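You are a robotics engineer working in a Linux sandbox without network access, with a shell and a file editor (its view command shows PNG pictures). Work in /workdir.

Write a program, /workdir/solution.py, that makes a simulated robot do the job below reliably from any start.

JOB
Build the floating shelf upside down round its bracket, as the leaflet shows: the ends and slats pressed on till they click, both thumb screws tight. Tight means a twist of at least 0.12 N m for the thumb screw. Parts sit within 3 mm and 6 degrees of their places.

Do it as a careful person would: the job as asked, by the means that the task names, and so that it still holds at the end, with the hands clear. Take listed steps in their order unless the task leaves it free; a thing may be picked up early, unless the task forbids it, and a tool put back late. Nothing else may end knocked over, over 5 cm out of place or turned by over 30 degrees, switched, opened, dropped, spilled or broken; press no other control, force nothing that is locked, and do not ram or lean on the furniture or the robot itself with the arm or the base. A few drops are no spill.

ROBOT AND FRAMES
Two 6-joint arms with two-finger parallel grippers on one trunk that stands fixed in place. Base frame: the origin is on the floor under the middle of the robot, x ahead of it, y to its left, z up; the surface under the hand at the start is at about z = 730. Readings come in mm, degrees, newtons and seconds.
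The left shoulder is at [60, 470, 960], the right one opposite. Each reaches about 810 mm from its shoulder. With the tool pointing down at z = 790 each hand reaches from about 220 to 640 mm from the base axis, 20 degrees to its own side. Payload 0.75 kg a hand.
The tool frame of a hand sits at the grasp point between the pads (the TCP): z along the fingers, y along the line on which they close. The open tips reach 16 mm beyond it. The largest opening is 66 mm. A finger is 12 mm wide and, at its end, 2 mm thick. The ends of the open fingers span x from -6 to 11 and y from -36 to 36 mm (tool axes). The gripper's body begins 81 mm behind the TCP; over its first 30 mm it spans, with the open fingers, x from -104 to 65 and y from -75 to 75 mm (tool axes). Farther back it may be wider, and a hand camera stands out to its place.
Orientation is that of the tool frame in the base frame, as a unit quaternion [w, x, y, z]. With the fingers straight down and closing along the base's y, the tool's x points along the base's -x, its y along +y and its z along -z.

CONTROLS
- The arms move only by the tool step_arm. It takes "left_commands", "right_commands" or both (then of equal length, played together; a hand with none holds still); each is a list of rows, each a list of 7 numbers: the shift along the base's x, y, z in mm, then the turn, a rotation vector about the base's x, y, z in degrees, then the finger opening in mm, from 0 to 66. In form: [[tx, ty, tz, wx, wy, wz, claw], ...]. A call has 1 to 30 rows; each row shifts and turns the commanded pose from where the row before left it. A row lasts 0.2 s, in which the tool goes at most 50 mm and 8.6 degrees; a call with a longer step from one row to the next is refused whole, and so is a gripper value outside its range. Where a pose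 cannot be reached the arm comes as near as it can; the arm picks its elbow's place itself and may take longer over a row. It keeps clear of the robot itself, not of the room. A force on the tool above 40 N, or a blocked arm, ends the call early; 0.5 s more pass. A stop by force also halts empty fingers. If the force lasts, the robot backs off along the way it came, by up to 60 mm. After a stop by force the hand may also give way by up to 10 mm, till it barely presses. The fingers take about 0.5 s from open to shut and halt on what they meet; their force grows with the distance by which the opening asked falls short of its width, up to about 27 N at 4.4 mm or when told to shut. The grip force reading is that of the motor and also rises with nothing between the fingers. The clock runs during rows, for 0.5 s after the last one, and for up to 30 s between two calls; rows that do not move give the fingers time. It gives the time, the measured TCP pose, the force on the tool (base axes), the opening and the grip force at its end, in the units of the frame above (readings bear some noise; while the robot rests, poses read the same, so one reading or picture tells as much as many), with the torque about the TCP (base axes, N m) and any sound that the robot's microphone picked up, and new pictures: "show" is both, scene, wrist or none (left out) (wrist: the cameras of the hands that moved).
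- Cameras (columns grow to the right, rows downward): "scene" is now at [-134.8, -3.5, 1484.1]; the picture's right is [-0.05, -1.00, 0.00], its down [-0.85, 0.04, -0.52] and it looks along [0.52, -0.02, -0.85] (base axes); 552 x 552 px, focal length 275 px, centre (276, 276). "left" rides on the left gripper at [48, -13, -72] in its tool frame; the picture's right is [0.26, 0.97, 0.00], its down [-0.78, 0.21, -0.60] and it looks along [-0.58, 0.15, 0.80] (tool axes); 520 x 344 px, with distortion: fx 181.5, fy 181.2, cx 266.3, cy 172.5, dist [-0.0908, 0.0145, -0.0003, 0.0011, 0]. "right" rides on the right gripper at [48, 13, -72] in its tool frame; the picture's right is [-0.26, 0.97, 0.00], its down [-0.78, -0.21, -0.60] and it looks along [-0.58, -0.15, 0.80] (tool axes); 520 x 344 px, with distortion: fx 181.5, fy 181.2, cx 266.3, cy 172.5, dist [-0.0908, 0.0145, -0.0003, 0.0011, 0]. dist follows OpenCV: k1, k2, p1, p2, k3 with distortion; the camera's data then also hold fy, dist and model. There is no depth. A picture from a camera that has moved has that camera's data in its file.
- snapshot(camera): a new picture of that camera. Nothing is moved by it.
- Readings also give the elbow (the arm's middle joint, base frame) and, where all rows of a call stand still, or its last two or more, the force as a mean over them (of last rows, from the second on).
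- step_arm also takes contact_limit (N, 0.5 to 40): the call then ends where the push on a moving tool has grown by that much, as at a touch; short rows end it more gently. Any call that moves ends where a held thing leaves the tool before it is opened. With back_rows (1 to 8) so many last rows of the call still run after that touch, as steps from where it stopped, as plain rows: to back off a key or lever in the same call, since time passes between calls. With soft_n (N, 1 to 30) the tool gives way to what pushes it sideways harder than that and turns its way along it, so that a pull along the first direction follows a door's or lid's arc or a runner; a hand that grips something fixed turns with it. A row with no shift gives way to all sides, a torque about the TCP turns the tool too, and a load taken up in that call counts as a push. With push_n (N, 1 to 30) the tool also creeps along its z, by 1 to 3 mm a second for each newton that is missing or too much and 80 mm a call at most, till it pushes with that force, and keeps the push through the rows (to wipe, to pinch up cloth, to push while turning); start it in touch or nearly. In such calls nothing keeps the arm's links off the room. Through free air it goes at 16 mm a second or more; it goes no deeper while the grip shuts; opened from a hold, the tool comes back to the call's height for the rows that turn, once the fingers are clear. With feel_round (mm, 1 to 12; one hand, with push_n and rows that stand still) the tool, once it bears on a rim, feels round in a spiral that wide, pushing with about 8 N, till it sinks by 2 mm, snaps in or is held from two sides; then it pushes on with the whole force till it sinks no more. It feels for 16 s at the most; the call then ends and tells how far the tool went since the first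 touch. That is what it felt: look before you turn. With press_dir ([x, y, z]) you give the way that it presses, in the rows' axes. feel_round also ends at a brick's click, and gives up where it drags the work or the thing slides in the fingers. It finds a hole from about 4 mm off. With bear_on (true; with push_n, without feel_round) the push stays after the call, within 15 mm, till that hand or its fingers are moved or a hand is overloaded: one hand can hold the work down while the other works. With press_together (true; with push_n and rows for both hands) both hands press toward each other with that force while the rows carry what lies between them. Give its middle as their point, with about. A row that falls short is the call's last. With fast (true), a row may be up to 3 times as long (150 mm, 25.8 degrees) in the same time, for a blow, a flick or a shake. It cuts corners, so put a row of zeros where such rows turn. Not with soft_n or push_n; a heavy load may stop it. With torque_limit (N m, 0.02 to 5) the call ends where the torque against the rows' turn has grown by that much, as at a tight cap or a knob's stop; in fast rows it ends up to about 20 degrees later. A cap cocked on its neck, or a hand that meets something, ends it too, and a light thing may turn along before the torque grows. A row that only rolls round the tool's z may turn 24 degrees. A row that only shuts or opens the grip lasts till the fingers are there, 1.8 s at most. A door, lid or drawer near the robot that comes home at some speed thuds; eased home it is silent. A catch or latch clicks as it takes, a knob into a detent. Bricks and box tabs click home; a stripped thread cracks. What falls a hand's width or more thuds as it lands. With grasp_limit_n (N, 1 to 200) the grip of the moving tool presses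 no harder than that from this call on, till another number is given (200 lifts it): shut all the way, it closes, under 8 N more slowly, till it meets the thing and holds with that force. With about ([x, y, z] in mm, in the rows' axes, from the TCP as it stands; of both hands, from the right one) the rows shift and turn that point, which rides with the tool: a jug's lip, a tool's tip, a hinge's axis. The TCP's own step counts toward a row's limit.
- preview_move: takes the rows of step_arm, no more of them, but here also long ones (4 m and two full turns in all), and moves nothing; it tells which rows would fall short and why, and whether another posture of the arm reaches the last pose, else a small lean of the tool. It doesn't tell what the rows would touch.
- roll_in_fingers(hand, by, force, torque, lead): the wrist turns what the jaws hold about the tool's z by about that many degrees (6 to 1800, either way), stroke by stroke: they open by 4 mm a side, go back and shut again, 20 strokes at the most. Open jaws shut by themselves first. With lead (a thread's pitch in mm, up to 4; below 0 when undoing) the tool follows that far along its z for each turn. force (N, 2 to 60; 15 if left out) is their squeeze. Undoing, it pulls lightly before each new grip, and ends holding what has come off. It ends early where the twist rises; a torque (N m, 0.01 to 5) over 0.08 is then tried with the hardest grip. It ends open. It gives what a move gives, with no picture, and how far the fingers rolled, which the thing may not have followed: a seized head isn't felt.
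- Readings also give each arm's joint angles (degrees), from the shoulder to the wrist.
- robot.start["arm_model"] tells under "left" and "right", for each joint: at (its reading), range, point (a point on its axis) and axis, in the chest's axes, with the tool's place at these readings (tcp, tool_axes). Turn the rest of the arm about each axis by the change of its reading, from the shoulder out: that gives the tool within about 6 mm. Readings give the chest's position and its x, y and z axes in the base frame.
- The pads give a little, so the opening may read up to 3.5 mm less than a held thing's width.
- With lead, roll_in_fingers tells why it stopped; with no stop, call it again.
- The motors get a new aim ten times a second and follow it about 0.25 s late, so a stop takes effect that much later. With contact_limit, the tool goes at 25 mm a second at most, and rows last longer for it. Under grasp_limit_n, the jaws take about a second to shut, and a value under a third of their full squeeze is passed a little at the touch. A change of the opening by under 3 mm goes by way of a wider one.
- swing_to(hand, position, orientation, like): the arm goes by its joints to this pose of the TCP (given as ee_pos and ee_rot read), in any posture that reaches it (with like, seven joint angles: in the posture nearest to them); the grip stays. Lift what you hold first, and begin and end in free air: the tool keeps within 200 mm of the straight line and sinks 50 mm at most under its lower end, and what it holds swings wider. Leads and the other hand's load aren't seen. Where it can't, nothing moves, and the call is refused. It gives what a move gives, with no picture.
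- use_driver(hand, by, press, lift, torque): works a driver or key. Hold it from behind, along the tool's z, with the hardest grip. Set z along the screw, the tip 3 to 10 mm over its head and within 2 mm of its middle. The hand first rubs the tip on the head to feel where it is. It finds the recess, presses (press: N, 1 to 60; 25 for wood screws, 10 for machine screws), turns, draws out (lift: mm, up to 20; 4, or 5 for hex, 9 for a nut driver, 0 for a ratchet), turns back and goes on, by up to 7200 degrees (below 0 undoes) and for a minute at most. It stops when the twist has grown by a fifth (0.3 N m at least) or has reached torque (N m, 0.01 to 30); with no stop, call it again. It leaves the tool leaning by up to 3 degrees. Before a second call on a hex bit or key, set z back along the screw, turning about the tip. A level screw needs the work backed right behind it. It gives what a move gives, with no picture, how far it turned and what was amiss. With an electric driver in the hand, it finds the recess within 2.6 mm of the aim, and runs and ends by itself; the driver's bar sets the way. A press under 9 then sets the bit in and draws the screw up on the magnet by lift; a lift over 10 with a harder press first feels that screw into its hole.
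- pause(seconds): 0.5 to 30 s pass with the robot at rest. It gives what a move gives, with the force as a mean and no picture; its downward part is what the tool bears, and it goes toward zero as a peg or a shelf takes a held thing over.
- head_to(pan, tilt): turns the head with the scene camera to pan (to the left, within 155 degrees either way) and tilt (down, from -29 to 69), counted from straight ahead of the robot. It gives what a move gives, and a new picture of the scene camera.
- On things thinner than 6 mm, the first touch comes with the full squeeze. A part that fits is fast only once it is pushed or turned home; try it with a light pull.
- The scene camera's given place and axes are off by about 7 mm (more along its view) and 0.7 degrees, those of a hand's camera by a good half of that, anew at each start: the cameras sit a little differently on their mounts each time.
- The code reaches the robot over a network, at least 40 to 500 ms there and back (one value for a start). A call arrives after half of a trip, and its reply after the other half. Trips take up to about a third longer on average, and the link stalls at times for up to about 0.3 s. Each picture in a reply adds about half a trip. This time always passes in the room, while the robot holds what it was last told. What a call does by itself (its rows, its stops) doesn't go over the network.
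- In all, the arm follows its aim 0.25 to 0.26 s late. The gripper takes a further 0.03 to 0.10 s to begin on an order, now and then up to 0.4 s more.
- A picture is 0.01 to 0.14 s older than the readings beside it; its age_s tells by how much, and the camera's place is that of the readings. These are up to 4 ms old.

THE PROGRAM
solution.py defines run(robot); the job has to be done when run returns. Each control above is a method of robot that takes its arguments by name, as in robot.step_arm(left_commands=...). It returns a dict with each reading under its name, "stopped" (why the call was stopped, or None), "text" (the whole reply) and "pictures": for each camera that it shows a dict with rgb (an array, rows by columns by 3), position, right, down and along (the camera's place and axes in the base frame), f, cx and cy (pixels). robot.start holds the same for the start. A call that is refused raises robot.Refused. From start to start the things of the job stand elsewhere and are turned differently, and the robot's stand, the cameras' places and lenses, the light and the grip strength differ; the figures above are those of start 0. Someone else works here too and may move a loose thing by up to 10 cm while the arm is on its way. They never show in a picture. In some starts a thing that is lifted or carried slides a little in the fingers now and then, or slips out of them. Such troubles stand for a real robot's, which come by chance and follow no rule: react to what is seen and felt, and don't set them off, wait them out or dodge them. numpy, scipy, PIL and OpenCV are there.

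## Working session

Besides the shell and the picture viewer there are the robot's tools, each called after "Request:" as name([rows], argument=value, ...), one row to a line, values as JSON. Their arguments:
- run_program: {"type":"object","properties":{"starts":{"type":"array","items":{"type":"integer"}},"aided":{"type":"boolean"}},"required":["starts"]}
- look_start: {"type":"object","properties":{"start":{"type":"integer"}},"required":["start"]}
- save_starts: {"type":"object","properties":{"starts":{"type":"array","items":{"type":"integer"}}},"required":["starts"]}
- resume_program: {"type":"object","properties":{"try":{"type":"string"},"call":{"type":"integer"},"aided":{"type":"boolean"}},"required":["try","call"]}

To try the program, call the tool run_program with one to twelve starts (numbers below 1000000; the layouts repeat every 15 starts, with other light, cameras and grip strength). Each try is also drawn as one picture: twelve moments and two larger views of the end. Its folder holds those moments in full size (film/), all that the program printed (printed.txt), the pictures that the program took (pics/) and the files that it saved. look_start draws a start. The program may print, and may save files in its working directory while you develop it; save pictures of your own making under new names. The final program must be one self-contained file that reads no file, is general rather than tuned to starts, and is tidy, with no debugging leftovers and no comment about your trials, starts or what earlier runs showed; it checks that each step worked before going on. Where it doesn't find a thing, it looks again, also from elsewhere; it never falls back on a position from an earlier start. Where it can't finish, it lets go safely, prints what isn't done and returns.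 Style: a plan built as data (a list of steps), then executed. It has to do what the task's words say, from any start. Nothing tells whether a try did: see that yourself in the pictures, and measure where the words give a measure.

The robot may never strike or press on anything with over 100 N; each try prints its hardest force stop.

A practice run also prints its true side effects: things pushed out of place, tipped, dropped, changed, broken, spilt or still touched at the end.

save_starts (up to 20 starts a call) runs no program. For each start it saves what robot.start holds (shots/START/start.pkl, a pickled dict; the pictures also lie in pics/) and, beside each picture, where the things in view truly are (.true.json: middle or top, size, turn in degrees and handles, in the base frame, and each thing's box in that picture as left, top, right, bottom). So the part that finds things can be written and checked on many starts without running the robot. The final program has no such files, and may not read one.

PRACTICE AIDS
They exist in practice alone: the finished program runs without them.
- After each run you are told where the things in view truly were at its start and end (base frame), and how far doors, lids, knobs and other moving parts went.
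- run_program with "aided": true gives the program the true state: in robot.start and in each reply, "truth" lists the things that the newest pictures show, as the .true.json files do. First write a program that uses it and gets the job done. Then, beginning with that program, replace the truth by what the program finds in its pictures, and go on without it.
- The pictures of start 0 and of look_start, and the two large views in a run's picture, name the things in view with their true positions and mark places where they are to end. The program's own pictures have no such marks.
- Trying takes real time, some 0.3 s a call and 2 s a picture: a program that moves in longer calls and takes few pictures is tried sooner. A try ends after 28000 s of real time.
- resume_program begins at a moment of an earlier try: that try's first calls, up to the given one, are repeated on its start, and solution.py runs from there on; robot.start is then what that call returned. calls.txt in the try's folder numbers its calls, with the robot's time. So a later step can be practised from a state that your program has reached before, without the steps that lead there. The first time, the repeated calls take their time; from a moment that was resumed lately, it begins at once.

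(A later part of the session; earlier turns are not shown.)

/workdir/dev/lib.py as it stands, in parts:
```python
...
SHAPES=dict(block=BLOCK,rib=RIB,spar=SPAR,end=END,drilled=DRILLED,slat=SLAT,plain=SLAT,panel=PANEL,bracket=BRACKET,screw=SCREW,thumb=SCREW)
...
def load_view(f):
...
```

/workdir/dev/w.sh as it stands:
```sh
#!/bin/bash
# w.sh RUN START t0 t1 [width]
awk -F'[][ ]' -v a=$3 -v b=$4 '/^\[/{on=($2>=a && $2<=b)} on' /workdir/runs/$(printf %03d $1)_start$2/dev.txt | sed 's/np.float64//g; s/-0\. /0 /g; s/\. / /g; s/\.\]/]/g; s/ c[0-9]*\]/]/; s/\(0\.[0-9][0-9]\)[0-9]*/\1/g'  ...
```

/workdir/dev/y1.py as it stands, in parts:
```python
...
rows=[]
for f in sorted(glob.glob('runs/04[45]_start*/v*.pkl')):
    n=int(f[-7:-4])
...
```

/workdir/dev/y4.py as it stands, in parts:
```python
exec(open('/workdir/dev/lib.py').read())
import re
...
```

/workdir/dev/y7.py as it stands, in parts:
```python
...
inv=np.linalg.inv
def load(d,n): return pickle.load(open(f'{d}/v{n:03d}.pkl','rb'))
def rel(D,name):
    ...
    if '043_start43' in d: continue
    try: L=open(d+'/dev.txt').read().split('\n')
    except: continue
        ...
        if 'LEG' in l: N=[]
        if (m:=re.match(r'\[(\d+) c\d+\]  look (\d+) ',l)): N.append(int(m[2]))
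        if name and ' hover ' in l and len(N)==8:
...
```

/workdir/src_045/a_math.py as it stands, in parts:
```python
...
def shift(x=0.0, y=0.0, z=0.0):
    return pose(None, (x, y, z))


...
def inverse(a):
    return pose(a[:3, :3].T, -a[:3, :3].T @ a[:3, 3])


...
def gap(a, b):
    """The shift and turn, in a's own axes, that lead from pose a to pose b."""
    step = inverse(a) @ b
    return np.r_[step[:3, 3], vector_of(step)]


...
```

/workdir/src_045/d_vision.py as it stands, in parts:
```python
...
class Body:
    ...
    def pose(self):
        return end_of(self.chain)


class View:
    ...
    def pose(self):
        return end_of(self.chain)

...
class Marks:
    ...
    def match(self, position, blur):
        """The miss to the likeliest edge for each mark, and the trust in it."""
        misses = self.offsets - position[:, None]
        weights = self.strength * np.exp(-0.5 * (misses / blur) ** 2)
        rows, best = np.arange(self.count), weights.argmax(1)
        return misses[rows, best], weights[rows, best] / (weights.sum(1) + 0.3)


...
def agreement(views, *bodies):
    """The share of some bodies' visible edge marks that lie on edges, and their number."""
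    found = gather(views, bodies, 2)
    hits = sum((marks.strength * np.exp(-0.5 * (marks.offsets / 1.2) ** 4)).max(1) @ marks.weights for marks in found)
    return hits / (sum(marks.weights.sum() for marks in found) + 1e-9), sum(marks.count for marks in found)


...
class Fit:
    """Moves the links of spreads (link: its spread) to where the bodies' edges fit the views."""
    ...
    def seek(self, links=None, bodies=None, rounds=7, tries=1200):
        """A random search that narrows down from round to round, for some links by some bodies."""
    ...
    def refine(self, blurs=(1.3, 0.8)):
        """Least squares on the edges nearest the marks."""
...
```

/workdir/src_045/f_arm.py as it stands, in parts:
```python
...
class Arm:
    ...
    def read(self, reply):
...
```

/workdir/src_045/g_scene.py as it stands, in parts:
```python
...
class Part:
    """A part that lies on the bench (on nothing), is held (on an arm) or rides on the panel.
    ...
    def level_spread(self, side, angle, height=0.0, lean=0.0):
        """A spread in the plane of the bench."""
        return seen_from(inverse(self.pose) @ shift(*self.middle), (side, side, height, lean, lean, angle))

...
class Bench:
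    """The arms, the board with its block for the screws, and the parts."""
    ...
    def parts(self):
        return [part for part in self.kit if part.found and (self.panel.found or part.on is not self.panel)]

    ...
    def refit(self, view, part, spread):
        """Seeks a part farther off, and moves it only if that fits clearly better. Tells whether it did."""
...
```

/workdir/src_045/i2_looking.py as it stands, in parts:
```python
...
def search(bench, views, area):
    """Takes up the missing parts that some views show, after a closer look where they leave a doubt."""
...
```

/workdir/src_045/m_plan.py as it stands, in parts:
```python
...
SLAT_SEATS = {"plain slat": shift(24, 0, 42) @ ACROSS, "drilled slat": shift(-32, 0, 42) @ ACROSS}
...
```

```bash
cd /workdir; export OMP_NUM_THREADS=1 OPENBLAS_NUM_THREADS=1; cat > dev/y8.py <<'E'
exec(open('/workdir/dev/lib.py').read())
import re
def rel(D,name):
    t=D['truth'] or []
    b=[x for x in t if name in x['name']]; p=[x for x in t if 'panel' in x['name']]
    if b and p:
        a=np.radians(p[0]['yaw']+90); Rm=np.array([[np.cos(a),np.sin(a)],[-np.sin(a),np.cos(a)]]); return Rm@(np.subtract(b[0]['centre'],p[0]['centre'])[:2])-(24 if 'plain' in name else -32,0)
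for d in sorted(glob.glob('runs/04[45]_start*')):
    try: L=open(d+'/dev.txt').read().split('\n')
    except: continue
    name=None; first=False
    for l in L:
        if m:=re.search(r'STEP press the (\w+ slat)',l): name=m[1]; first=True
        elif 'STEP' in l: name=None
        if (m:=re.match(r'\[(\d+) c\d+\]  look (\d+) ',l)): n=int(m[2])
        if name and ('] rub' in l or (first and m)):
            first=False; out=[]
            for sp in ((3,3),(6,2.5),(9,2.5),'two'):
                v=load_view(f'{d}/v{n:03d}.pkl'); S=next(p for p in v.parts if p.name==name); P=next(p for p in v.parts if p.name=='panel')
                S.link.value=v.d['old'][v.parts.index(S)] if False else P.pose@SLAT_SEATS[name]@shift(z=3)
                if sp=='two':
                    Fit([v],[S],{S.link:(3,3,2,.6,.6,.8)}).seek().refine()
                    Bench.refit(type('B',(),dict(with_riders=lambda s,p:[p]))(),v,S,(8,2,2,.6,.6,.8))
                else: Fit([v],[S],{S.link:(*sp,2,.6,.6,.8)}).seek().refine()
                g=(inverse(P.pose)@S.pose)[:2,3]-SLAT_SEATS[name][:2,3]; out.append('%s a%.2f'%(g.round(1),agreement([v],S)[0]))
            print(d[5:].ljust(14),name[0],n,'R' if 'rub' in l else ' ','tru',rel(v.d,name) if rel(v.d,name) is None else rel(v.d,name).round(1),*out,flush=True)
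E
timeout 570 python dev/y8.py | sed 's/\[ */[/g; s/  */ /g'
```

```text
044_start1008 p 188 tru [0. 0.] [1.3 0.3] a0.81 [1. 0.1] a0.81 [1.3 0.3] a0.82 [1.3 0.3] a0.81
044_start1008 d 246 tru [1.2 3.7] [0.7 -0.1] a0.40 [0.8 -9.6] a0.92 [0.9 -9.6] a0.92 [1.1 -9.6] a0.93
044_start1008 d 254 R tru [0.2 3.8] [0.2 2.7] a0.91 [0.1 2.7] a0.91 [0.2 2.7] a0.91 [0.2 2.7] a0.91
044_start1014 p 126 tru [0. -0.6] [-0.5 0.6] a0.69 [-0.5 0.5] a0.69 [-0.5 0.5] a0.68 [-0.5 0.6] a0.69
044_start1014 d 138 tru [-0. 0.4] [-0.2 0.4] a0.92 [-0.1 0.4] a0.93 [-0.1 0.4] a0.92 [-0.2 0.4] a0.92
044_start19 p 159 tru [-0. 0.4] [0.2 -0.1] a0.83 [0.3 0. ] a0.82 [0.1 0. ] a0.82 [0.2 -0.1] a0.83
044_start19 d 171 tru [-0. 0.4] [-0.1 0.2] a0.86 [-0.1 0.3] a0.86 [-0.1 0.3] a0.86 [-0.1 0.2] a0.86
044_start38 p 431 tru [-0. 0.8] [-0.3 0.3] a0.73 [-0.4 0.2] a0.73 [-0.4 0.2] a0.75 [-0.3 0.3] a0.73
044_start38 d 451 tru [-0. -0.1] [0.6 0.1] a0.85 [0.7 0.1] a0.84 [0.6 0.1] a0.86 [0.6 0.1] a0.85
044_start43 p 166 tru [-1. -0.6] [-0.5 0.4] a0.72 [-0.4 0.4] a0.74 [-0.3 0.5] a0.71 [-0.5 0.4] a0.72
044_start43 d 178 tru [-0. 0.4] [-0. 0.5] a0.74 [-0. 0.4] a0.70 [-0. 0.6] a0.74 [-0. 0.5] a0.74
044_start45 p 157 tru [-0. 0.4] [-0.4 0.9] a0.79 [-0.2 0. ] a0.80 [-0.4 0.8] a0.81 [-0.4 0.9] a0.79
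044_start45 d 169 tru [0. -0.6] [0.2 0.3] a0.86 [0.2 0.3] a0.85 [0.1 0.3] a0.86 [0.2 0.3] a0.86
044_start51 p 158 tru [-0. 0.8] [-0.6 0.4] a0.75 [-0.6 0.3] a0.72 [-0.5 0.3] a0.71 [-0.6 0.4] a0.75
044_start51 d 172 tru [-0.1 0.9] [-0.1 0.4] a0.74 [-0.1 0.4] a0.77 [-0.1 0.4] a0.78 [-0.1 0.4] a0.74
044_start56 p 230 tru [-0. 0.4] [-0.3 -0.2] a0.67 [-0.1 -0.3] a0.73 [-0.1 -0.2] a0.73 [-0.3 -0.2] a0.67
044_start56 d 242 tru [0. -0.6] [-0.1 0. ] a0.80 [-0. -0.] a0.81 [-0.1 0. ] a0.80 [-0.1 0. ] a0.80
044_start59 p 163 tru [-0. 0.4] [0.2 0.1] a0.67 [-0.3 1.2] a0.71 [-0.2 1.4] a0.71 [0.2 0.1] a0.67
044_start59 d 175 tru [0. -0.6] [0. 0.2] a0.84 [0. 0.2] a0.83 [-0. 0.1] a0.84 [0. 0.2] a0.84
045_start2001 p 154 tru [0. 0.2] [0.3 0.3] a0.73 [0.1 0.3] a0.72 [1. 0.4] a0.75 [0.3 0.3] a0.73
045_start2001 p 159 R tru [0. 0.2] [1.9 1. ] a0.71 [2. 0.8] a0.75 [1.8 0.6] a0.71 [1.9 1. ] a0.71
045_start2001 p 162 R tru [0. 0.2] [0.5 -0.8] a0.73 [0.5 -0.8] a0.70 [0.6 -0.9] a0.69 [0.5 -0.8] a0.73
045_start2001 p 165 R tru [0. 0.2] [2. 0.9] a0.77 [2. 0.9] a0.77 [0. 0.1] a0.78 [2. 0.9] a0.77
045_start2001 p 168 R tru [0. 0.2] [0.7 -0.4] a0.66 [0.6 -0.5] a0.68 [0.6 -0.6] a0.69 [0.7 -0.4] a0.66
045_start2001 d 180 tru [-0.1 -0.3] [-0. 0.1] a0.80 [-0.2 0.1] a0.78 [-0.1 0.2] a0.78 [-0. 0.1] a0.80
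045_start2002 p 143 tru [1. 0.4] [0.1 0.2] a0.91 [0.1 0.2] a0.91 [0.1 0.2] a0.91 [0.1 0.2] a0.91
045_start2002 d 157 tru [-0. 0.4] [-0.1 0.2] a0.81 [-0.1 0.2] a0.81 [-0.1 0.2] a0.81 [-0.1 0.2] a0.81
045_start2003 p 171 tru [1.1 4.6] [0.3 5.1] a0.89 [0.2 5.1] a0.89 [0.3 5.1] a0.88 [0.3 5.1] a0.89
045_start2003 p 176 R tru [1.1 5.6] [1.3 5.6] a0.81 [1.2 5.7] a0.82 [1.4 5.6] a0.84 [1.3 5.6] a0.81
045_start2003 p 179 R tru [0. 7.] [-0.5 0.7] a0.59 [0. -6.4] a0.61 [-0.1 -6.2] a0.61 [-0.5 0.9] a0.67
045_start2003 p 182 R tru [0. 7.] [-0.1 -0.3] a0.44 [0.2 7.6] a0.73 [0.1 7.6] a0.71 [0.2 7.6] a0.72
045_start2003 p 185 R tru [-1.1 8.4] [-1.4 -1.8] a0.58 [-1.5 -1.8] a0.56 [-1.4 -2. ] a0.54 [-1.4 -1.8] a0.58
045_start2003 p 241 tru [0. 0.3] [-0.2 -0.5] a0.74 [-0.1 -0.6] a0.72 [-0.1 -0.7] a0.75 [-0.2 -0.5] a0.74
045_start2003 d 253 tru [-0.1 0.9] [-0.1 0.1] a0.84 [-0.1 0.1] a0.84 [-0. 0.] a0.80 [-0.1 0.1] a0.84
045_start2008 p 208 tru [0.1 0.1] [-0.4 0.1] a0.81 [-0.3 -0. ] a0.76 [0.5 0.1] a0.81 [-0.4 0.1] a0.81
045_start2008 d 220 tru [0.9 -0.7] [-0.1 0.6] a0.82 [-0.1 0.6] a0.83 [-0.1 0.5] a0.82 [-0.1 0.6] a0.82
045_start61 p 139 tru [0. 0.2] [0.9 0.4] a0.76 [1.3 1.2] a0.83 [1. 0.6] a0.80 [1.1 0.3] a0.82
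045_start61 d 151 tru [-0.1 -0.3] [-0.4 0.3] a0.89 [-0.3 0.3] a0.87 [-0.3 0.3] a0.87 [-0.4 0.3] a0.89
045_start62 p 146 tru [0. -0.2] [-0.2 -0.2] a0.83 [-0.2 -0.2] a0.82 [0.4 -0.2] a0.81 [-0.2 -0.2] a0.83
045_start62 d 158 tru [-0. 0.4] [0.5 0.4] a0.83 [0.5 0.4] a0.83 [0.5 0.4] a0.79 [0.5 0.4] a0.83
045_start63 p 134 tru [0. 1.] [0.4 0.6] a0.78 [-0.3 1. ] a0.79 [0.9 0.7] a0.75 [0.4 0.6] a0.78
045_start63 d 146 tru [0. 0.6] [0.1 0.1] a0.86 [0.1 0.1] a0.84 [0.1 0.1] a0.84 [0.1 0.1] a0.86
045_start65 p 147 tru [0. 0.] [1.9 0.2] a0.71 [0.6 0.8] a0.76 [0.7 0.6] a0.72 [1.9 0.2] a0.71
045_start65 d 159 tru [0. 0.] [0.1 0.1] a0.84 [0.2 0.1] a0.82 [0.1 0.1] a0.84 [0.1 0.1] a0.84
045_start69 p 150 tru [0. -0.6] [-0.1 0.1] a0.71 [-0.1 0.3] a0.72 [-0.1 0.2] a0.73 [-0.1 0.1] a0.71
045_start69 d 170 tru [1. -0.5] [-0.3 0.1] a0.82 [-0.3 0.1] a0.81 [-0.3 0.2] a0.80 [-0.3 0.1] a0.82
045_start70 p 138 tru [0. -1.] [1.3 -0.1] a0.80 [0.5 0.1] a0.77 [1.1 -0. ] a0.81 [1.3 -0.1] a0.80
045_start70 d 169 tru [-0.1 4.4] [0.5 4. ] a0.78 [0.5 4. ] a0.78 [0.5 3.9] a0.78 [0.5 4. ] a0.78
045_start70 d 174 R tru [0.9 5.5] [-0.3 3.3] a0.79 [-0.3 3.3] a0.80 [-0.3 3.3] a0.79 [-0.3 3.3] a0.79
045_start70 d 177 R tru [-0.1 3.4] [-0.4 3.4] a0.91 [-0.4 3.4] a0.91 [-0.4 3.4] a0.91 [-0.4 3.4] a0.91
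045_start72 p 138 tru [-0.8 -0.2] [-0.8 0. ] a0.84 [-0.8 0.1] a0.83 [-1.1 0. ] a0.85 [-0.8 0. ] a0.84
045_start72 d 150 tru [-0.1 -0.9] [-0.3 0.1] a0.85 [-0.3 0.1] a0.85 [-0.3 0.1] a0.85 [-0.3 0.1] a0.85
```

```bash
cd /workdir; export OMP_NUM_THREADS=1 OPENBLAS_NUM_THREADS=1; cat > dev/y9.py <<'E'
exec(open('/workdir/dev/lib.py').read())
for d,ns,name in (('runs/045_start2003',(187,188,189),'plain slat'),('runs/045_start2003',(195,196,197),'plain slat'),('runs/045_start2001',(145,146,147),'plain slat')):
  for z in (1,5,9):
    V_=[load_view(f'{d}/v{n:03d}.pkl') for n in ns]; P=next(p for p in V_[-1].parts if p.name=='panel')
    S=Part(name,SHAPES[name.split()[0]],P.pose@SLAT_SEATS[name]@shift(z=z))
    for v in V_: v.bodies=[b for b in v.bodies if getattr(b,'name','')!=name]+[S]
    Fit(V_,[S],{S.link:S.level_spread(6,1.5,3,2)}).seek().refine()
    print(d,ns,gap(P.pose@SLAT_SEATS[name],S.pose),agreement(V_,S),agreement(V_,P))
  os.system(f'python dev/q.py {int(d[5:8])} {d.split("start")[1]} {ns[0]} plain panel')
E
timeout 570 python dev/y9.py; sed -n 1,200p src/i1_finding.py | grep -n "^def \|^class "; sed -n 200,420p src/i1_finding.py | grep -n "^def \|^class "
```

```text
187 slat(518,-170,787)y-89t1 pane(496,-180,763)y-89t0
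195 slat(518,-170,787)y-89t1 pane(496,-180,763)y-89t0
145 slat(525,-68,785)y-90t0 pane(501,-68,763)y-90t0
runs/045_start2003 (187, 188, 189) [ 2.81  2.56  3.92  0.8  -2.1   0.26] (np.float64(0.7361130929588616), 484) (np.float64(0.7233237703002439), 182)
runs/045_start2003 (187, 188, 189) [ 2.05  2.67  4.26  0.77 -2.42  0.31] (np.float64(0.7335314992044181), 479) (np.float64(0.7233237703002439), 182)
runs/045_start2003 (187, 188, 189) [ 2.27  2.61  4.18  0.66 -2.19  0.25] (np.float64(0.7432603120261527), 482) (np.float64(0.7233237703002439), 182)
runs/045_start2003 (195, 196, 197) [11.31  2.83  2.64  0.91 -0.88 -0.34] (np.float64(0.7639545492200026), 372) (np.float64(0.6683396036130744), 139)
runs/045_start2003 (195, 196, 197) [11.59  2.78  2.66  0.73 -0.79 -0.39] (np.float64(0.7541918220293841), 373) (np.float64(0.6683396036130744), 139)
runs/045_start2003 (195, 196, 197) [11.33  1.29  7.21 -2.37  0.48 -0.11] (np.float64(0.7402976840018849), 414) (np.float64(0.6683396036130744), 139)
runs/045_start2001 (145, 146, 147) [0.48 0.04 1.66 0.31 0.18 0.1 ] (np.float64(0.7093299553446178), 487) (np.float64(0.5013264298231392), 128)
runs/045_start2001 (145, 146, 147) [ 0.43 -0.09  1.87 -0.26  0.18  0.03] (np.float64(0.7193165083518674), 484) (np.float64(0.515680747950642), 127)
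runs/045_start2001 (145, 146, 147) [ 0.53 -0.13  1.82 -0.26  0.22  0.05] (np.float64(0.7094151332463139), 486) (np.float64(0.515680747950642), 127)
12:def resting(shape, face, level=0.0):
19:def upright_enough(shape, places):
24:def evenly(owners, count):
31:def probes(shape):
38:def top_marks(shape, place, count=56):
47:def stray_edges(view):
68:def edge_cells(here, near, strength, size):
78:def against_clutter(cells):
84:class Traces:
110:class Chart:
41:def floor_under(bench, spots):
50:def overlap(part, others):
58:def nearest_views(views, part, count=5):
64:def try_out(views, part, spread):
74:def wrong_shade(views, part):
84:def assembly(bench):
91:def resting_guesses(bench, chart, kind):
114:def tumbled_guesses(bench, chart, kind):
128:def guesses(bench, chart, kind):
136:def enough(bench):
141:def chart_of(bench, views, area):
148:def find_parts(bench, views, area):
167:def knobs(bench, chart):
175:def misplaced(bench, screw):
183:def screw_guesses(bench, views, knob):
203:def find_screw(bench, views, point):
213:def surveyed_area(bench):
218:def around(point, reach):
```

```bash
cd /workdir; grep "TROUBLE\|STEP\|stopped\|DROP" runs/045_start70/dev.txt | awk -F'[][ ]' '$2>900 && $2<1500' | cut -c1-190;  dev/w.sh 45 70 1030 1175 200 | grep -v "bear\|^\[[0-9]*\] rub"
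```

```text
[916 c476] STEP press the plain slat till it clicks
[942 c487] STEP set the drilled slat on its dowels
[974 c501]  >> step_arm stopped in row 8 (right hand): the held thing left the tool; the commanded pose is now the measured one
[974 c501] TROUBLE set the drilled slat on its dowels the right arm was stopped: stopped in row 8 (right hand): the held thing left the tool; the commanded pose is now the measured one 
[984 c506] STEP make sure of the panel's place
[1000 c513] STEP find the parts
[1017 c519] STEP set the drilled slat on its dowels
[1051 c529]  >> step_arm stopped in row 5 (right hand): the force on the tool passed its limit at 40 N (the readings are from after the stop); the commanded pose is now the measured one
[1051 c529] TROUBLE set the drilled slat on its dowels the right arm was stopped: stopped in row 5 (right hand): the force on the tool passed its limit at 40 N (the readings are from after t
[1066 c537] STEP make sure of the panel's place
[1080 c544] STEP set the drilled slat on its dowels
[1156 c579] STEP press the drilled slat till it clicks
[1279 c640] STEP put the right thumb screw in
[1404 c691] STEP tighten the right thumb screw
[1036]  look 150 r 0.2s [-0.1 0.1 0.3 -0.2 0 0] P0.51/126 B0.56/284 drilled slat:0.92/125[4.1 4.7 0 0 0 -0.4] E[8 -2.2 4] t0.0/1
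[1041]  look 151 r 0.1s [0 0.2 -0.2 0 0.1 0.1] P0.61/189 B0.85/101 drilled slat:0.25/122[-0.3 -0.6 0 0 0 -1] E[8.6 -2.4 4] t0.0/1
[1041]  look 152 r 0.2s [0 -0.1 -0.1 0 0 0] P0.58/175 B0.85/102 drilled slat:0.82/123[0.2 0 0 0 0 -0.1] E[10.9 -10.4 4] t0.0/1
[1044]  look 153 r 0.2s [-0.3 -0.1 0 0 -0.1 0.1] P0.58/157 B0.76/68 drilled slat:0.71/128[-0.6 -0.5 0 0 0 0.4] E[11.5 -11 4] t0.0/1
[1051]  >> step_arm stopped in row 5 (right hand): the force on the tool passed its limit at 40 N (the readings are from after the stop); the commanded pose is now the measured one
[1051] TROUBLE set the drilled slat on its dowels the right arm was stopped: stopped in row 5 (right hand): the force on the tool passed its limit at 40 N (the readings are from after the stop); the c
[1066] STEP make sure of the panel's place
[1072]  look 154 r 0.2s [-0.5 -0.5 -0.4 0 0 0.2] P0.42/195 B0.50/185 
[1075]  look 155 r 0.2s [0.1 -0.4 0.3 0 0 0.1] P0.34/154 B0.54/187 
[1080]  look 156 r 0.2s [0.1 0 -0.4 -0.1 0.1 0.1] P0.31/116 B0.84/117 
[1080] confirm [0.21 0.23 0.32 0.32 0.32 0.59 0.57 0.58 0.3 0.3 0.26 0.22 0.22]
[1080] STEP set the drilled slat on its dowels
[1080] LEG drilled slat 7.92 right Stop [26 0 18 180 0 0] [477.45 -32.32 781] -91.10
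[1097]  look 157 r 0.2s [0.3 0 0.7 -0.2 0 0.1] P0.61/141 B0.59/286 drilled slat:0.75/125[3.7 2.8 0 0 0 -0.5] E[8 -6.1 4] t0.0/0
[1097]  look 158 r 0.2s [0.1 0.1 0.1 0 -0.1 0] P0.59/143 B0.64/286 drilled slat:0.91/126[0 0 0 0 0 -0] E[7.8 -2.2 4] t0.0/0
[1103]  look 159 r 0.1s [-0.4 0.3 -0.1 0 -0.1 -0.1] P0.69/118 B0.46/144 drilled slat:0.40/142[0.9 1 0 0 0 0.2] E[6.8 -1.3 4] t0.0/0
[1103]  look 160 r 0.2s [0 0.1 0 0 0 -0] P0.69/119 B0.43/153 drilled slat:0.89/142[-0.1 0.2 0 0 0 -0] E[11.2 -0.8 4] t0.0/0
[1106]  look 161 r 0.1s [-0.2 -0.2 0.4 0.1 -0.1 0.1] P0.69/158 B0.41/147 drilled slat:0.66/156[0.5 -0.2 0 0 0 -0.1] E[11.4 -0.3 4] t0.0/0
[1112] at drilled slat [-0.2 -0.49 0.89 0.14 -0.02 0.07]
[1114] width 54.50 28.70
[1116]  look 162 r 0.2s [0 0.2 -0.4 0.1 0 0.1] P0.56/109 B0.60/84 drilled slat:0.68/150[-0.6 -0.1 -3.3 -0.1 0.4 0.1] E[10.6 -0.6 1] t0.8/0
[1123]  look 163 r 0.4s [-0.1 -0.1 -0.7 0 0.1 0.1] P0.80/108 B0.80/107 panel:0.80/108[0.2 -0.4 0 0 0 -0.7] E[11.8 -6.4 0] t0.0/0 drilled slat:0.83/149[-0.1 0 0 0 0 0] E[10.7 -9.9 1.4] t3.4/3
[1126]  look 164 r 0.2s [0.1 0.2 -0.2 -0.1 0 0.1] P0.84/117 B0.72/218 panel:0.84/117[-0.4 0.7 0 0 0 -0] E[11.4 -5.7 0] t0.0/0 drilled slat:0.80/147[0 0 0 0 0 -0] E[10.8 -10.7 2] t3.8/4
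[1130]  look 165 r 0.3s [0.1 0.3 -0.2 0.1 0 0] P0.85/117 B0.69/223 panel:0.85/117[-0.5 0.5 0 0 0 0.1] E[11 -5.1 0] t0.0/0 drilled slat:0.83/148[0 0 0 0 -0.1 -0] E[10.2 -10.2 1.3] t3.5/3
[1132]  look 166 r 0.2s [0 0.3 0.1 0 0 0.1] P0.83/116 B0.74/218 panel:0.83/116[0.2 0.1 0 0 0 0.1] E[11.1 -5.1 0] t0.0/0 drilled slat:0.82/148[0 0 0 0 0 0] E[10.9 -10.2 1.4] t3.6/3
[1135] hover [0 -0.5 8] [0.03 -0.24 9.1]
[1156]  look 167 r 0.3s [0 0.1 -0.3 0 0 0] P0.86/122 B0.65/247 panel:0.86/122[-0.7 -0.4 0 0 0 -0.1] E[10.4 -5.5 0] t0.0/0
[1156]  look 168 r 0.2s [-0.1 0 -0.5 0.1 -0.1 0] P0.85/123 B0.61/247 drilled slat:0.41/155[0.1 0.2 3.8 0 0 -0.1] E[10.3 -10.3 -2.2] t0.0/0
[1156] FINAL drilled slat [-2.78 0.32 6.61 0.28 0.21 0.03] high 7.37 ((0.76), 154)
[1156] STEP press the drilled slat till it clicks
[1162]  look 169 r 0.2s [0.5 0.2 0.8 -0.1 -0.2 0.1] P0.71/176 B0.61/229 panel:0.71/176[0.7 1.3 0 0 0 -0] E[10.8 -4.5 0] t0.0/0
[1169] press 5 [0.08 -1.22 5.6] s(522,-27,784)y-91t0 s(466,-20,790)y-90t0 p(498,-26,763)y-91t0
[1171] press 9 [0.59 -0.82 5.68] s(522,-27,784)y-91t0 s(466,-20,790)y-90t0 p(498,-26,763)y-91t0
[1172] press 14 [0.88 -0.81 5.59] s(522,-27,784)y-91t0 s(466,-20,789)y-90t0 p(498,-26,763)y-91t0
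[1174] press 20 [0.99 -0.82 5.7] s(522,-27,784)y-91t0 s(467,-20,789)y-90t0 p(498,-26,763)y-91t0
```

```bash
cd /workdir; sed -n 1,45p src/i1_finding.py; sed -n 200,420p src/i1_finding.py; python dev/q.py 45 70 147 150 drilled board panel
```

```text
# ---------------------------------------------------------------- finding things anywhere on the bench

BINS, NEAREST_X, OTHER_KIT_Y = 12, 212.0, -462.0
SCREW_LEANS = [UPRIGHT, HEADLONG] + [turn(Z, way) @ turn(Y, lean) for lean in (20, 42, 66, 94, 120)
                                     for way in range(0, 360, 45)]
SURVEYED = (-250, 260, -440, 470, 0, 0)
DIRECTIONS = np.float32(IN_THE_AIR[:300, :3, 2])
KNOB, BRASS = np.array([0, 0, 25.5]), np.float32([-0.8, 1.8, -1])
SHADES = {RIB: (0.85, 9), SPAR: (0.85, 9), END: (0, 0.65), SLAT: (0, 0.8), DRILLED: (0, 0.8)}


def resting(shape, face, level=0.0):
    """The pose of a shape that rests on a face, with its middle over the origin."""
    points = carry(face, shape.corners)
    low, high = points.min(0), points.max(0)
    return shift(*-(low + high)[:2] / 2, level - low[2]) @ face


def upright_enough(shape, places):
    """The flat and wide parts are not taken to lie on their backs."""
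    return tilt(places) < (181 if shape in (RIB, SPAR, END) else 105)


def evenly(owners, count):
    """Picks some of the points on a shape's edges, a long edge counting for little more than a short one."""
    worth = np.cumsum(1 / (1 + np.bincount(owners)[owners] * EDGE_STEP / (2 * EDGE_WORTH)))
    return np.searchsorted(worth, (np.arange(count) + 0.5) * worth[-1] / count)


@functools.cache
def probes(shape):
    """Points on a shape's edges, the steps along those edges, and which are seen from each direction."""
    chosen = evenly(shape.owners, 80)
    seen = [~shape.hides(3000 * way, shape.points[chosen]) for way in DIRECTIONS]
    return np.float32(shape.points[chosen]), np.float32(shape.steps[chosen]), np.array(seen)


def top_marks(shape, place, count=56):
    """Points on a shape's upper level edges, and the headings of those edges."""
    points, steps = carry(place, shape.points), shape.steps @ place[:3, :3].T
    eye = carry(inverse(place), place[:3, 3] + (1, 2, 5000))
    keep = (abs(steps[:, 2]) < 0.3) & ~shape.hides(eye, carry(inverse(place), points + Z), 0.5)
    chosen = np.flatnonzero(keep)[evenly(shape.owners[keep], count)]
    return points[chosen], np.degrees(np.arctan2(steps[chosen, 1], steps[chosen, 0]))

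        for traces in self.traces_near(points[0].mean(0)):
            ways = np.einsum("nij,nj->ni", axes[:, :3, :3], np.float32(traces.eye) - axes[:, 3, :3])
            shown = seen[(ways @ DIRECTIONS.T).argmax(1)]
            scores.append((traces.score(points, steps) * shown).sum(1) / (shown.sum(1) + 4))
        return (np.mean(scores, 0) - 0.3 * np.std(scores, 0)) * (points[..., 2].min(1) > TABLE_Z - 4)

    def tumbled(self, shape, lines, count):
        """The best scores and poses, at any tilt, for a shape that has a long edge along one of some lines."""
        random, found, axis = np.random.default_rng(0), [], np.eye(3)[np.argmax(shape.high - shape.low)]
        spots = shape.points[(norm(shape.edges[:, 1] - shape.edges[:, 0])[shape.owners] > 30) & (abs(shape.steps @ axis) > 1)]
        jolts = np.r_[np.where(axis, 4, 1.2), np.where(axis, 3, 200 / np.ptp(shape.corners @ axis))]
        for first, last in lines:
            senses = Rotation.concatenate([Rotation.align_vectors(way, axis)[0] for way in (last - first, first - last)])
            turns = senses[np.arange(10000) % 2] * Rotation.from_rotvec(np.outer(random.uniform(0, 2 * np.pi, 10000), axis))
            places = poses(turns, (first + last) / 2 - turns.apply(random.choice(spots, len(turns))))
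            for size in (1.5, 1.5, 1, 1, 0.5):
                places = places[np.argsort(-self.rate(shape, places) * upright_enough(shape, places))[:30]]
                steps = random.normal(size=(900, 6)) * jolts * size
                places = np.r_[places, np.repeat(places, 30, 0) @ poses(Rotation.from_rotvec(steps[:, 3:], True), steps[:, :3])]
            found.append((self.rate(shape, places[:1])[0], places[0]))
        return sorted(found, key=lambda match: -match[0])[:count]

    def brass(self, count):
        """The best scores and places for a brass knob."""
        heights, found = np.arange(TABLE_Z + 6, TABLE_Z + 92, 6), []
        tints = [np.log(cv2.GaussianBlur(view.rgb.astype(np.float32), (0, 0), 1) + 8) @ BRASS for view in self.views]
        for z in heights:
            total = 0
            for view, tint, weight in zip(self.views, tints, self.worth(z)):
                tint = cv2.GaussianBlur(self.lay_out(view, tint, z), (0, 0), 4 / self.step)
                spots = cv2.morphologyEx(tint, cv2.MORPH_TOPHAT, np.ones((int(34 / self.step) | 1,) * 2, np.uint8))
                round_it = np.zeros((int(44 / self.step) | 1,) * 2, np.uint8)
                cv2.circle(round_it, (len(round_it) // 2,) * 2, len(round_it) // 2, 1)
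                total = total + weight * np.minimum(spots, tint - cv2.dilate(tint, round_it)).clip(0, 0.3)
            found.append(total)
        best, level = np.max(found, 0).astype(np.float32), np.argmax(found, 0)
        best[level == len(heights) - 1] = 0
        return [(best[cell], np.r_[self.grid[cell], heights[level[cell]]]) for cell in self.peaks(best, count)]


def floor_under(bench, spots):
    """The height of the table, the board or the panel under each of some spots."""
    result = np.full(spots.shape[:-1], TABLE_Z)
    for body, top in ((bench.board, 0), (bench.panel, 10)):
        local = carry(inverse(body.pose), np.concatenate([spots, result[..., None]], -1))
        result[(abs(local[..., :2]) < body.shape.high[:2]).all(-1) & body.found] = BOARD_Z + top
    return result


def overlap(part, others):
    """The share of a part's outline that lies well inside other things. A screw may stand in a hole."""
    points = carry(part.pose, part.shape.points[part.shape.points[:, 2] > (20 if part.shape is SCREW else -1)])
    inside = [other.shape.clearance(carry(inverse(other.pose), points)) < -2.5 for other in others]
    near = [other.shape not in (BOARD, PANEL, BRACKET) and norm(other.middle - part.middle) < 12 for other in others]
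    return max(np.any([points[:, 2] < TABLE_Z - 4, *inside], 0).mean(), any(near))


def nearest_views(views, part, count=5):
    points = carry(part.pose, part.shape.points[::9]) * (1, 1, 0) + (part.middle[2] + 22) * Z
    seeing = [view for view in views if view.sees(points, border=12).mean() > 0.3]
    return sorted(seeing, key=lambda view: norm(view.pose[:3, 3] - part.middle))[:count]


def try_out(views, part, spread):
    """Fits a part that the views do not yet hold, and tells how well they bear it out."""
    views = [copy.copy(view) for view in views]
    for view in views:
        view.bodies = [*view.bodies, part]
    Fit(views, [part], {part.link: part.level_spread(*spread)}).seek(rounds=4, tries=400).refine()
    share, count = agreement(views, part)
    return share * count / (count + 8)


def wrong_shade(views, part):
    """By how much a part's upper side, against the whole picture, is too light or too dark for its kind."""
    top = max((carry(part.pose, hull) for hull in part.shape.hulls), key=lambda hull: np.ptp(hull, axis=0).max())
    points, ratios = (top + 2 * top.mean(0)) / 3, []
    for view in views:
        columns, rows = view.pixels(points).round().clip(0, view.size - 1).astype(int).T
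        ratios.append(np.median(view.rgb[rows, columns].mean(1)) / np.percentile(view.rgb.mean(2), 70))
    return abs(np.median(ratios) - np.clip(np.median(ratios), *SHADES.get(part.shape, (0, 9))))


def assembly(bench):
    """The shape of the panel with all that is seated on it."""
    placed = [(PANEL, np.eye(4))] + [(part.shape, part.link.value) for part in bench.kit if part.seat is not None]
    return Shape(lines=[edge for shape, place in placed for edge in carry(place, shape.edges)],
                 hulls=[carry(place, hull) for shape, place in placed for hull in shape.hulls])


def resting_guesses(bench, chart, kind):
    """Fitted poses in which a missing part may rest on a face, as parts, each with its score."""
    shape = assembly(bench) if kind is bench.panel else kind.shape
    count, floor, matches = len(bench.missing(kind.name)), floor_under(bench, chart.grid), []
    for face, level in RESTS[kind.shape]:
        allowed = (abs(floor - level) < (13 if level > BOARD_Z + 10 else 1)) & (chart.grid[..., 0] > NEAREST_X)
        if allowed.any():
            whole_turn = face is FLAT or kind.shape in (BRACKET, PANEL)
            angles = range(0, 360 if whole_turn else 180, 2 if np.ptp(shape.corners) > 200 else 4)
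            matches += chart.matches(shape, resting(shape, face, level), angles, allowed, count + 2)
    matches.sort(key=lambda match: -match[0])
    for match, place in matches[:2 * count + 2] + [(0.3, part.pose) for part in bench.missing(kind.name) if part.seen_before]:
        part = Part(kind.name, shape, place)
        if views := nearest_views(chart.views, part):
            at_rest, place, height = try_out(views, part, (2, 2)), part.pose, part.middle[2]
            free = try_out(views, part, (1, 1, 2.5, 3))
            if kind is bench.panel or free < at_rest + 0.1 or part.middle[2] < height + 4:
                part.put(place)
            score = (at_rest + free) / 2 + match - 0.4 - wrong_shade(views, part)
            NOTE('rest', kind.name, match, at_rest, free, score, part.middle, tilt(part.pose))
            yield score, part


def tumbled_guesses(bench, chart, kind):
    """Fitted poses at any tilt for a missing part, also with its outline the other way up."""
    shape, middle = kind.shape, (kind.shape.low + kind.shape.high) / 2
    lines = [ends for ends in chart.lines if (abs(carry(inverse(bench.board.pose), ends.mean(0)) + 25 * X) < (210, 430, 99)).all()]
    for _, place in chart.tumbled(shape, lines[:20], len(bench.missing(kind.name)) + 2):
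        for face in (UPRIGHT, HEADLONG):
            part = Part(kind.name, shape, place @ shift(*middle) @ face @ shift(*-middle))
            if upright_enough(shape, part.pose) and (views := nearest_views(chart.views, part)):
                try_out(views, part, (3, 1.5, 3, 2))
                score = try_out(views, part, (1, 1, 1, 1)) + 0.5 * chart.rate(shape, part.pose[None])[0] - 0.22
                NOTE('tumb', kind.name, _, score, part.middle, tilt(part.pose))
                yield score - wrong_shade(views, part) - 0.04 * (tilt(part.pose) > 120), part


def guesses(bench, chart, kind):
    """Where a missing part may be. One that was lost, or sought in vain before, may have tumbled."""
    found = list(resting_guesses(bench, chart, kind))
    if kind is not bench.panel and (kind.seen_before or bench.searches):
        found += tumbled_guesses(bench, chart, kind)
    return [(score + 0.1 * (kind.shape is DRILLED), part) for score, part in found]


def enough(bench):
    """The score at which a part counts as found. It is lower after searches in vain."""
    return max(0.5 - 0.04 * bench.searches, 0.38)


def chart_of(bench, views, area):
    """A chart of what the views show besides the things that are known."""
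    for view in views:
        view.bodies = [body for body in bench.bodies if not isinstance(body.on, Arm)] + view.fingers
    return Chart(views, area, 2.5)


def find_parts(bench, views, area):
    """Takes up the missing parts that the views show well, and gives names and places that are in doubt."""
    doubts = []
    for shapes in ((PANEL,), (BRACKET, DRILLED, SLAT, SPAR), (END, RIB)):
        kinds = {part.name: part for part in bench.missing() if part.shape in shapes}
        chart = chart_of(bench, views, area.clip(*surveyed_area(bench).reshape(2, 2).T.repeat(2, 1))) if kinds else None
        found = [guess for kind in kinds.values() for guess in guesses(bench, chart, kind)]
        for score, guess in sorted(found, key=lambda guess: -guess[0]):
            if bench.missing(guess.name) and overlap(guess, bench.bodies) < 0.1:
                if score > enough(bench) - 0.17 * (guess.name == "panel"):
                    bench.missing(guess.name)[0].put(guess.pose)
                    say('found', guess.name, score, guess.middle, tilt(guess.pose))
                elif score > 0.25:
                    doubts.append((guess.name, guess.middle))
    if bench.missing("thumb screw"):
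        doubts += [("thumb screw", knob) for knob in knobs(bench, chart_of(bench, views, area))[:6]]
    return doubts


def knobs(bench, chart):
    """The places of brass things that are neither a known screw nor a bush, the likeliest first."""
    known = [carry(part.pose, KNOB) for part in bench.parts if part.shape is SCREW]
    known += [carry(part.pose, (x, 0, 6)) for part in bench.parts if part.shape is DRILLED and not part.fast for x in ARMS]
    return [knob for tint, knob in chart.brass(12) if carry(inverse(bench.board.pose), knob)[1] > OTHER_KIT_Y
            and tint > 0.05 and all(norm((knob - place)[:2]) > 16 for place in known)]


def misplaced(bench, screw):
    """How much speaks against a pose of a screw, whose shank goes only into a bush or the block."""
    shank = carry(screw.pose, np.outer(range(5, 20), Z))
    depths = [body.shape.clearance(carry(inverse(body.pose), shank)) for body in bench.bodies if body is not bench.block]
    pierces = np.min([shank[:, 2] - TABLE_Z, *depths]) < -1.5 and not hole_near(bench, shank[0])
    return overlap(screw, bench.bodies) + 0.25 * pierces


def screw_guesses(bench, views, knob):
    """Fitted poses for a screw with its knob at a place, as parts, each with its score.

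    It is likeliest to stand in a hole, and else to stand upright. A bush is of brass too, but lies lower.
    """
    trials = [Part("thumb screw", SCREW, shift(*knob) @ lean @ shift(*-KNOB)) for lean in [UPRIGHT, *SCREW_LEANS]]
    upright, hole = trials.pop(0), hole_near(bench, knob)
    if hole:
        sunk = Part("thumb screw", SCREW)
        sunk.put(standing_in(hole), hole.base)
        yield try_out(views, sunk, (1.5, 0, 2.5 if hole.base is bench.panel else 1)) + 0.1, sunk
        if hole.base is bench.panel and knob[2] < standing_in(hole)[2, 3] + hole.depth + 6:
            return
    yield try_out(views, upright, (2.5, 0, 6)) + 0.05 - misplaced(bench, upright), upright
    trials = [trial for trial in trials if carry(trial.pose, SCREW.corners)[:, 2].min() > TABLE_Z - 8]
    trials.sort(key=lambda trial: -try_out(views, trial, (2, 8, 5, 8)) + misplaced(bench, trial))
    for trial in trials[:4]:
        yield try_out(views, trial, (1, 4, 1.5, 4)) - misplaced(bench, trial), trial


def find_screw(bench, views, point):
    """Takes up a screw that some close views show near a point."""
    for knob in knobs(bench, chart_of(bench, views, around(point, 60)))[:1]:
        found = list(screw_guesses(bench, views, knob))
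        say('screw', knob, [(round(float(score), 2), int(tilt(trial.pose)), trial.on and trial.on.name) for score, trial in found])
        score, guess = max(found, key=lambda guess: guess[0])
        if score > max(enough(bench), 0.47):
            bench.missing("thumb screw")[0].put(guess.pose, guess.on)


def surveyed_area(bench):
    points = carry(bench.board.pose, corners(SURVEYED))
    return np.c_[points.min(0), points.max(0)][:2].ravel()


def around(point, reach):
    return np.add.outer(point[:2], (-reach, reach)).ravel()
147 slat(398,-46,750)y92t1 pane(492,-29,763)y-90t0 boar(475,0,746)y-90t0
150 slat(398,-46,750)y92t1 boar(475,0,746)y-90t0 pane(492,-29,763)y-90t0
```

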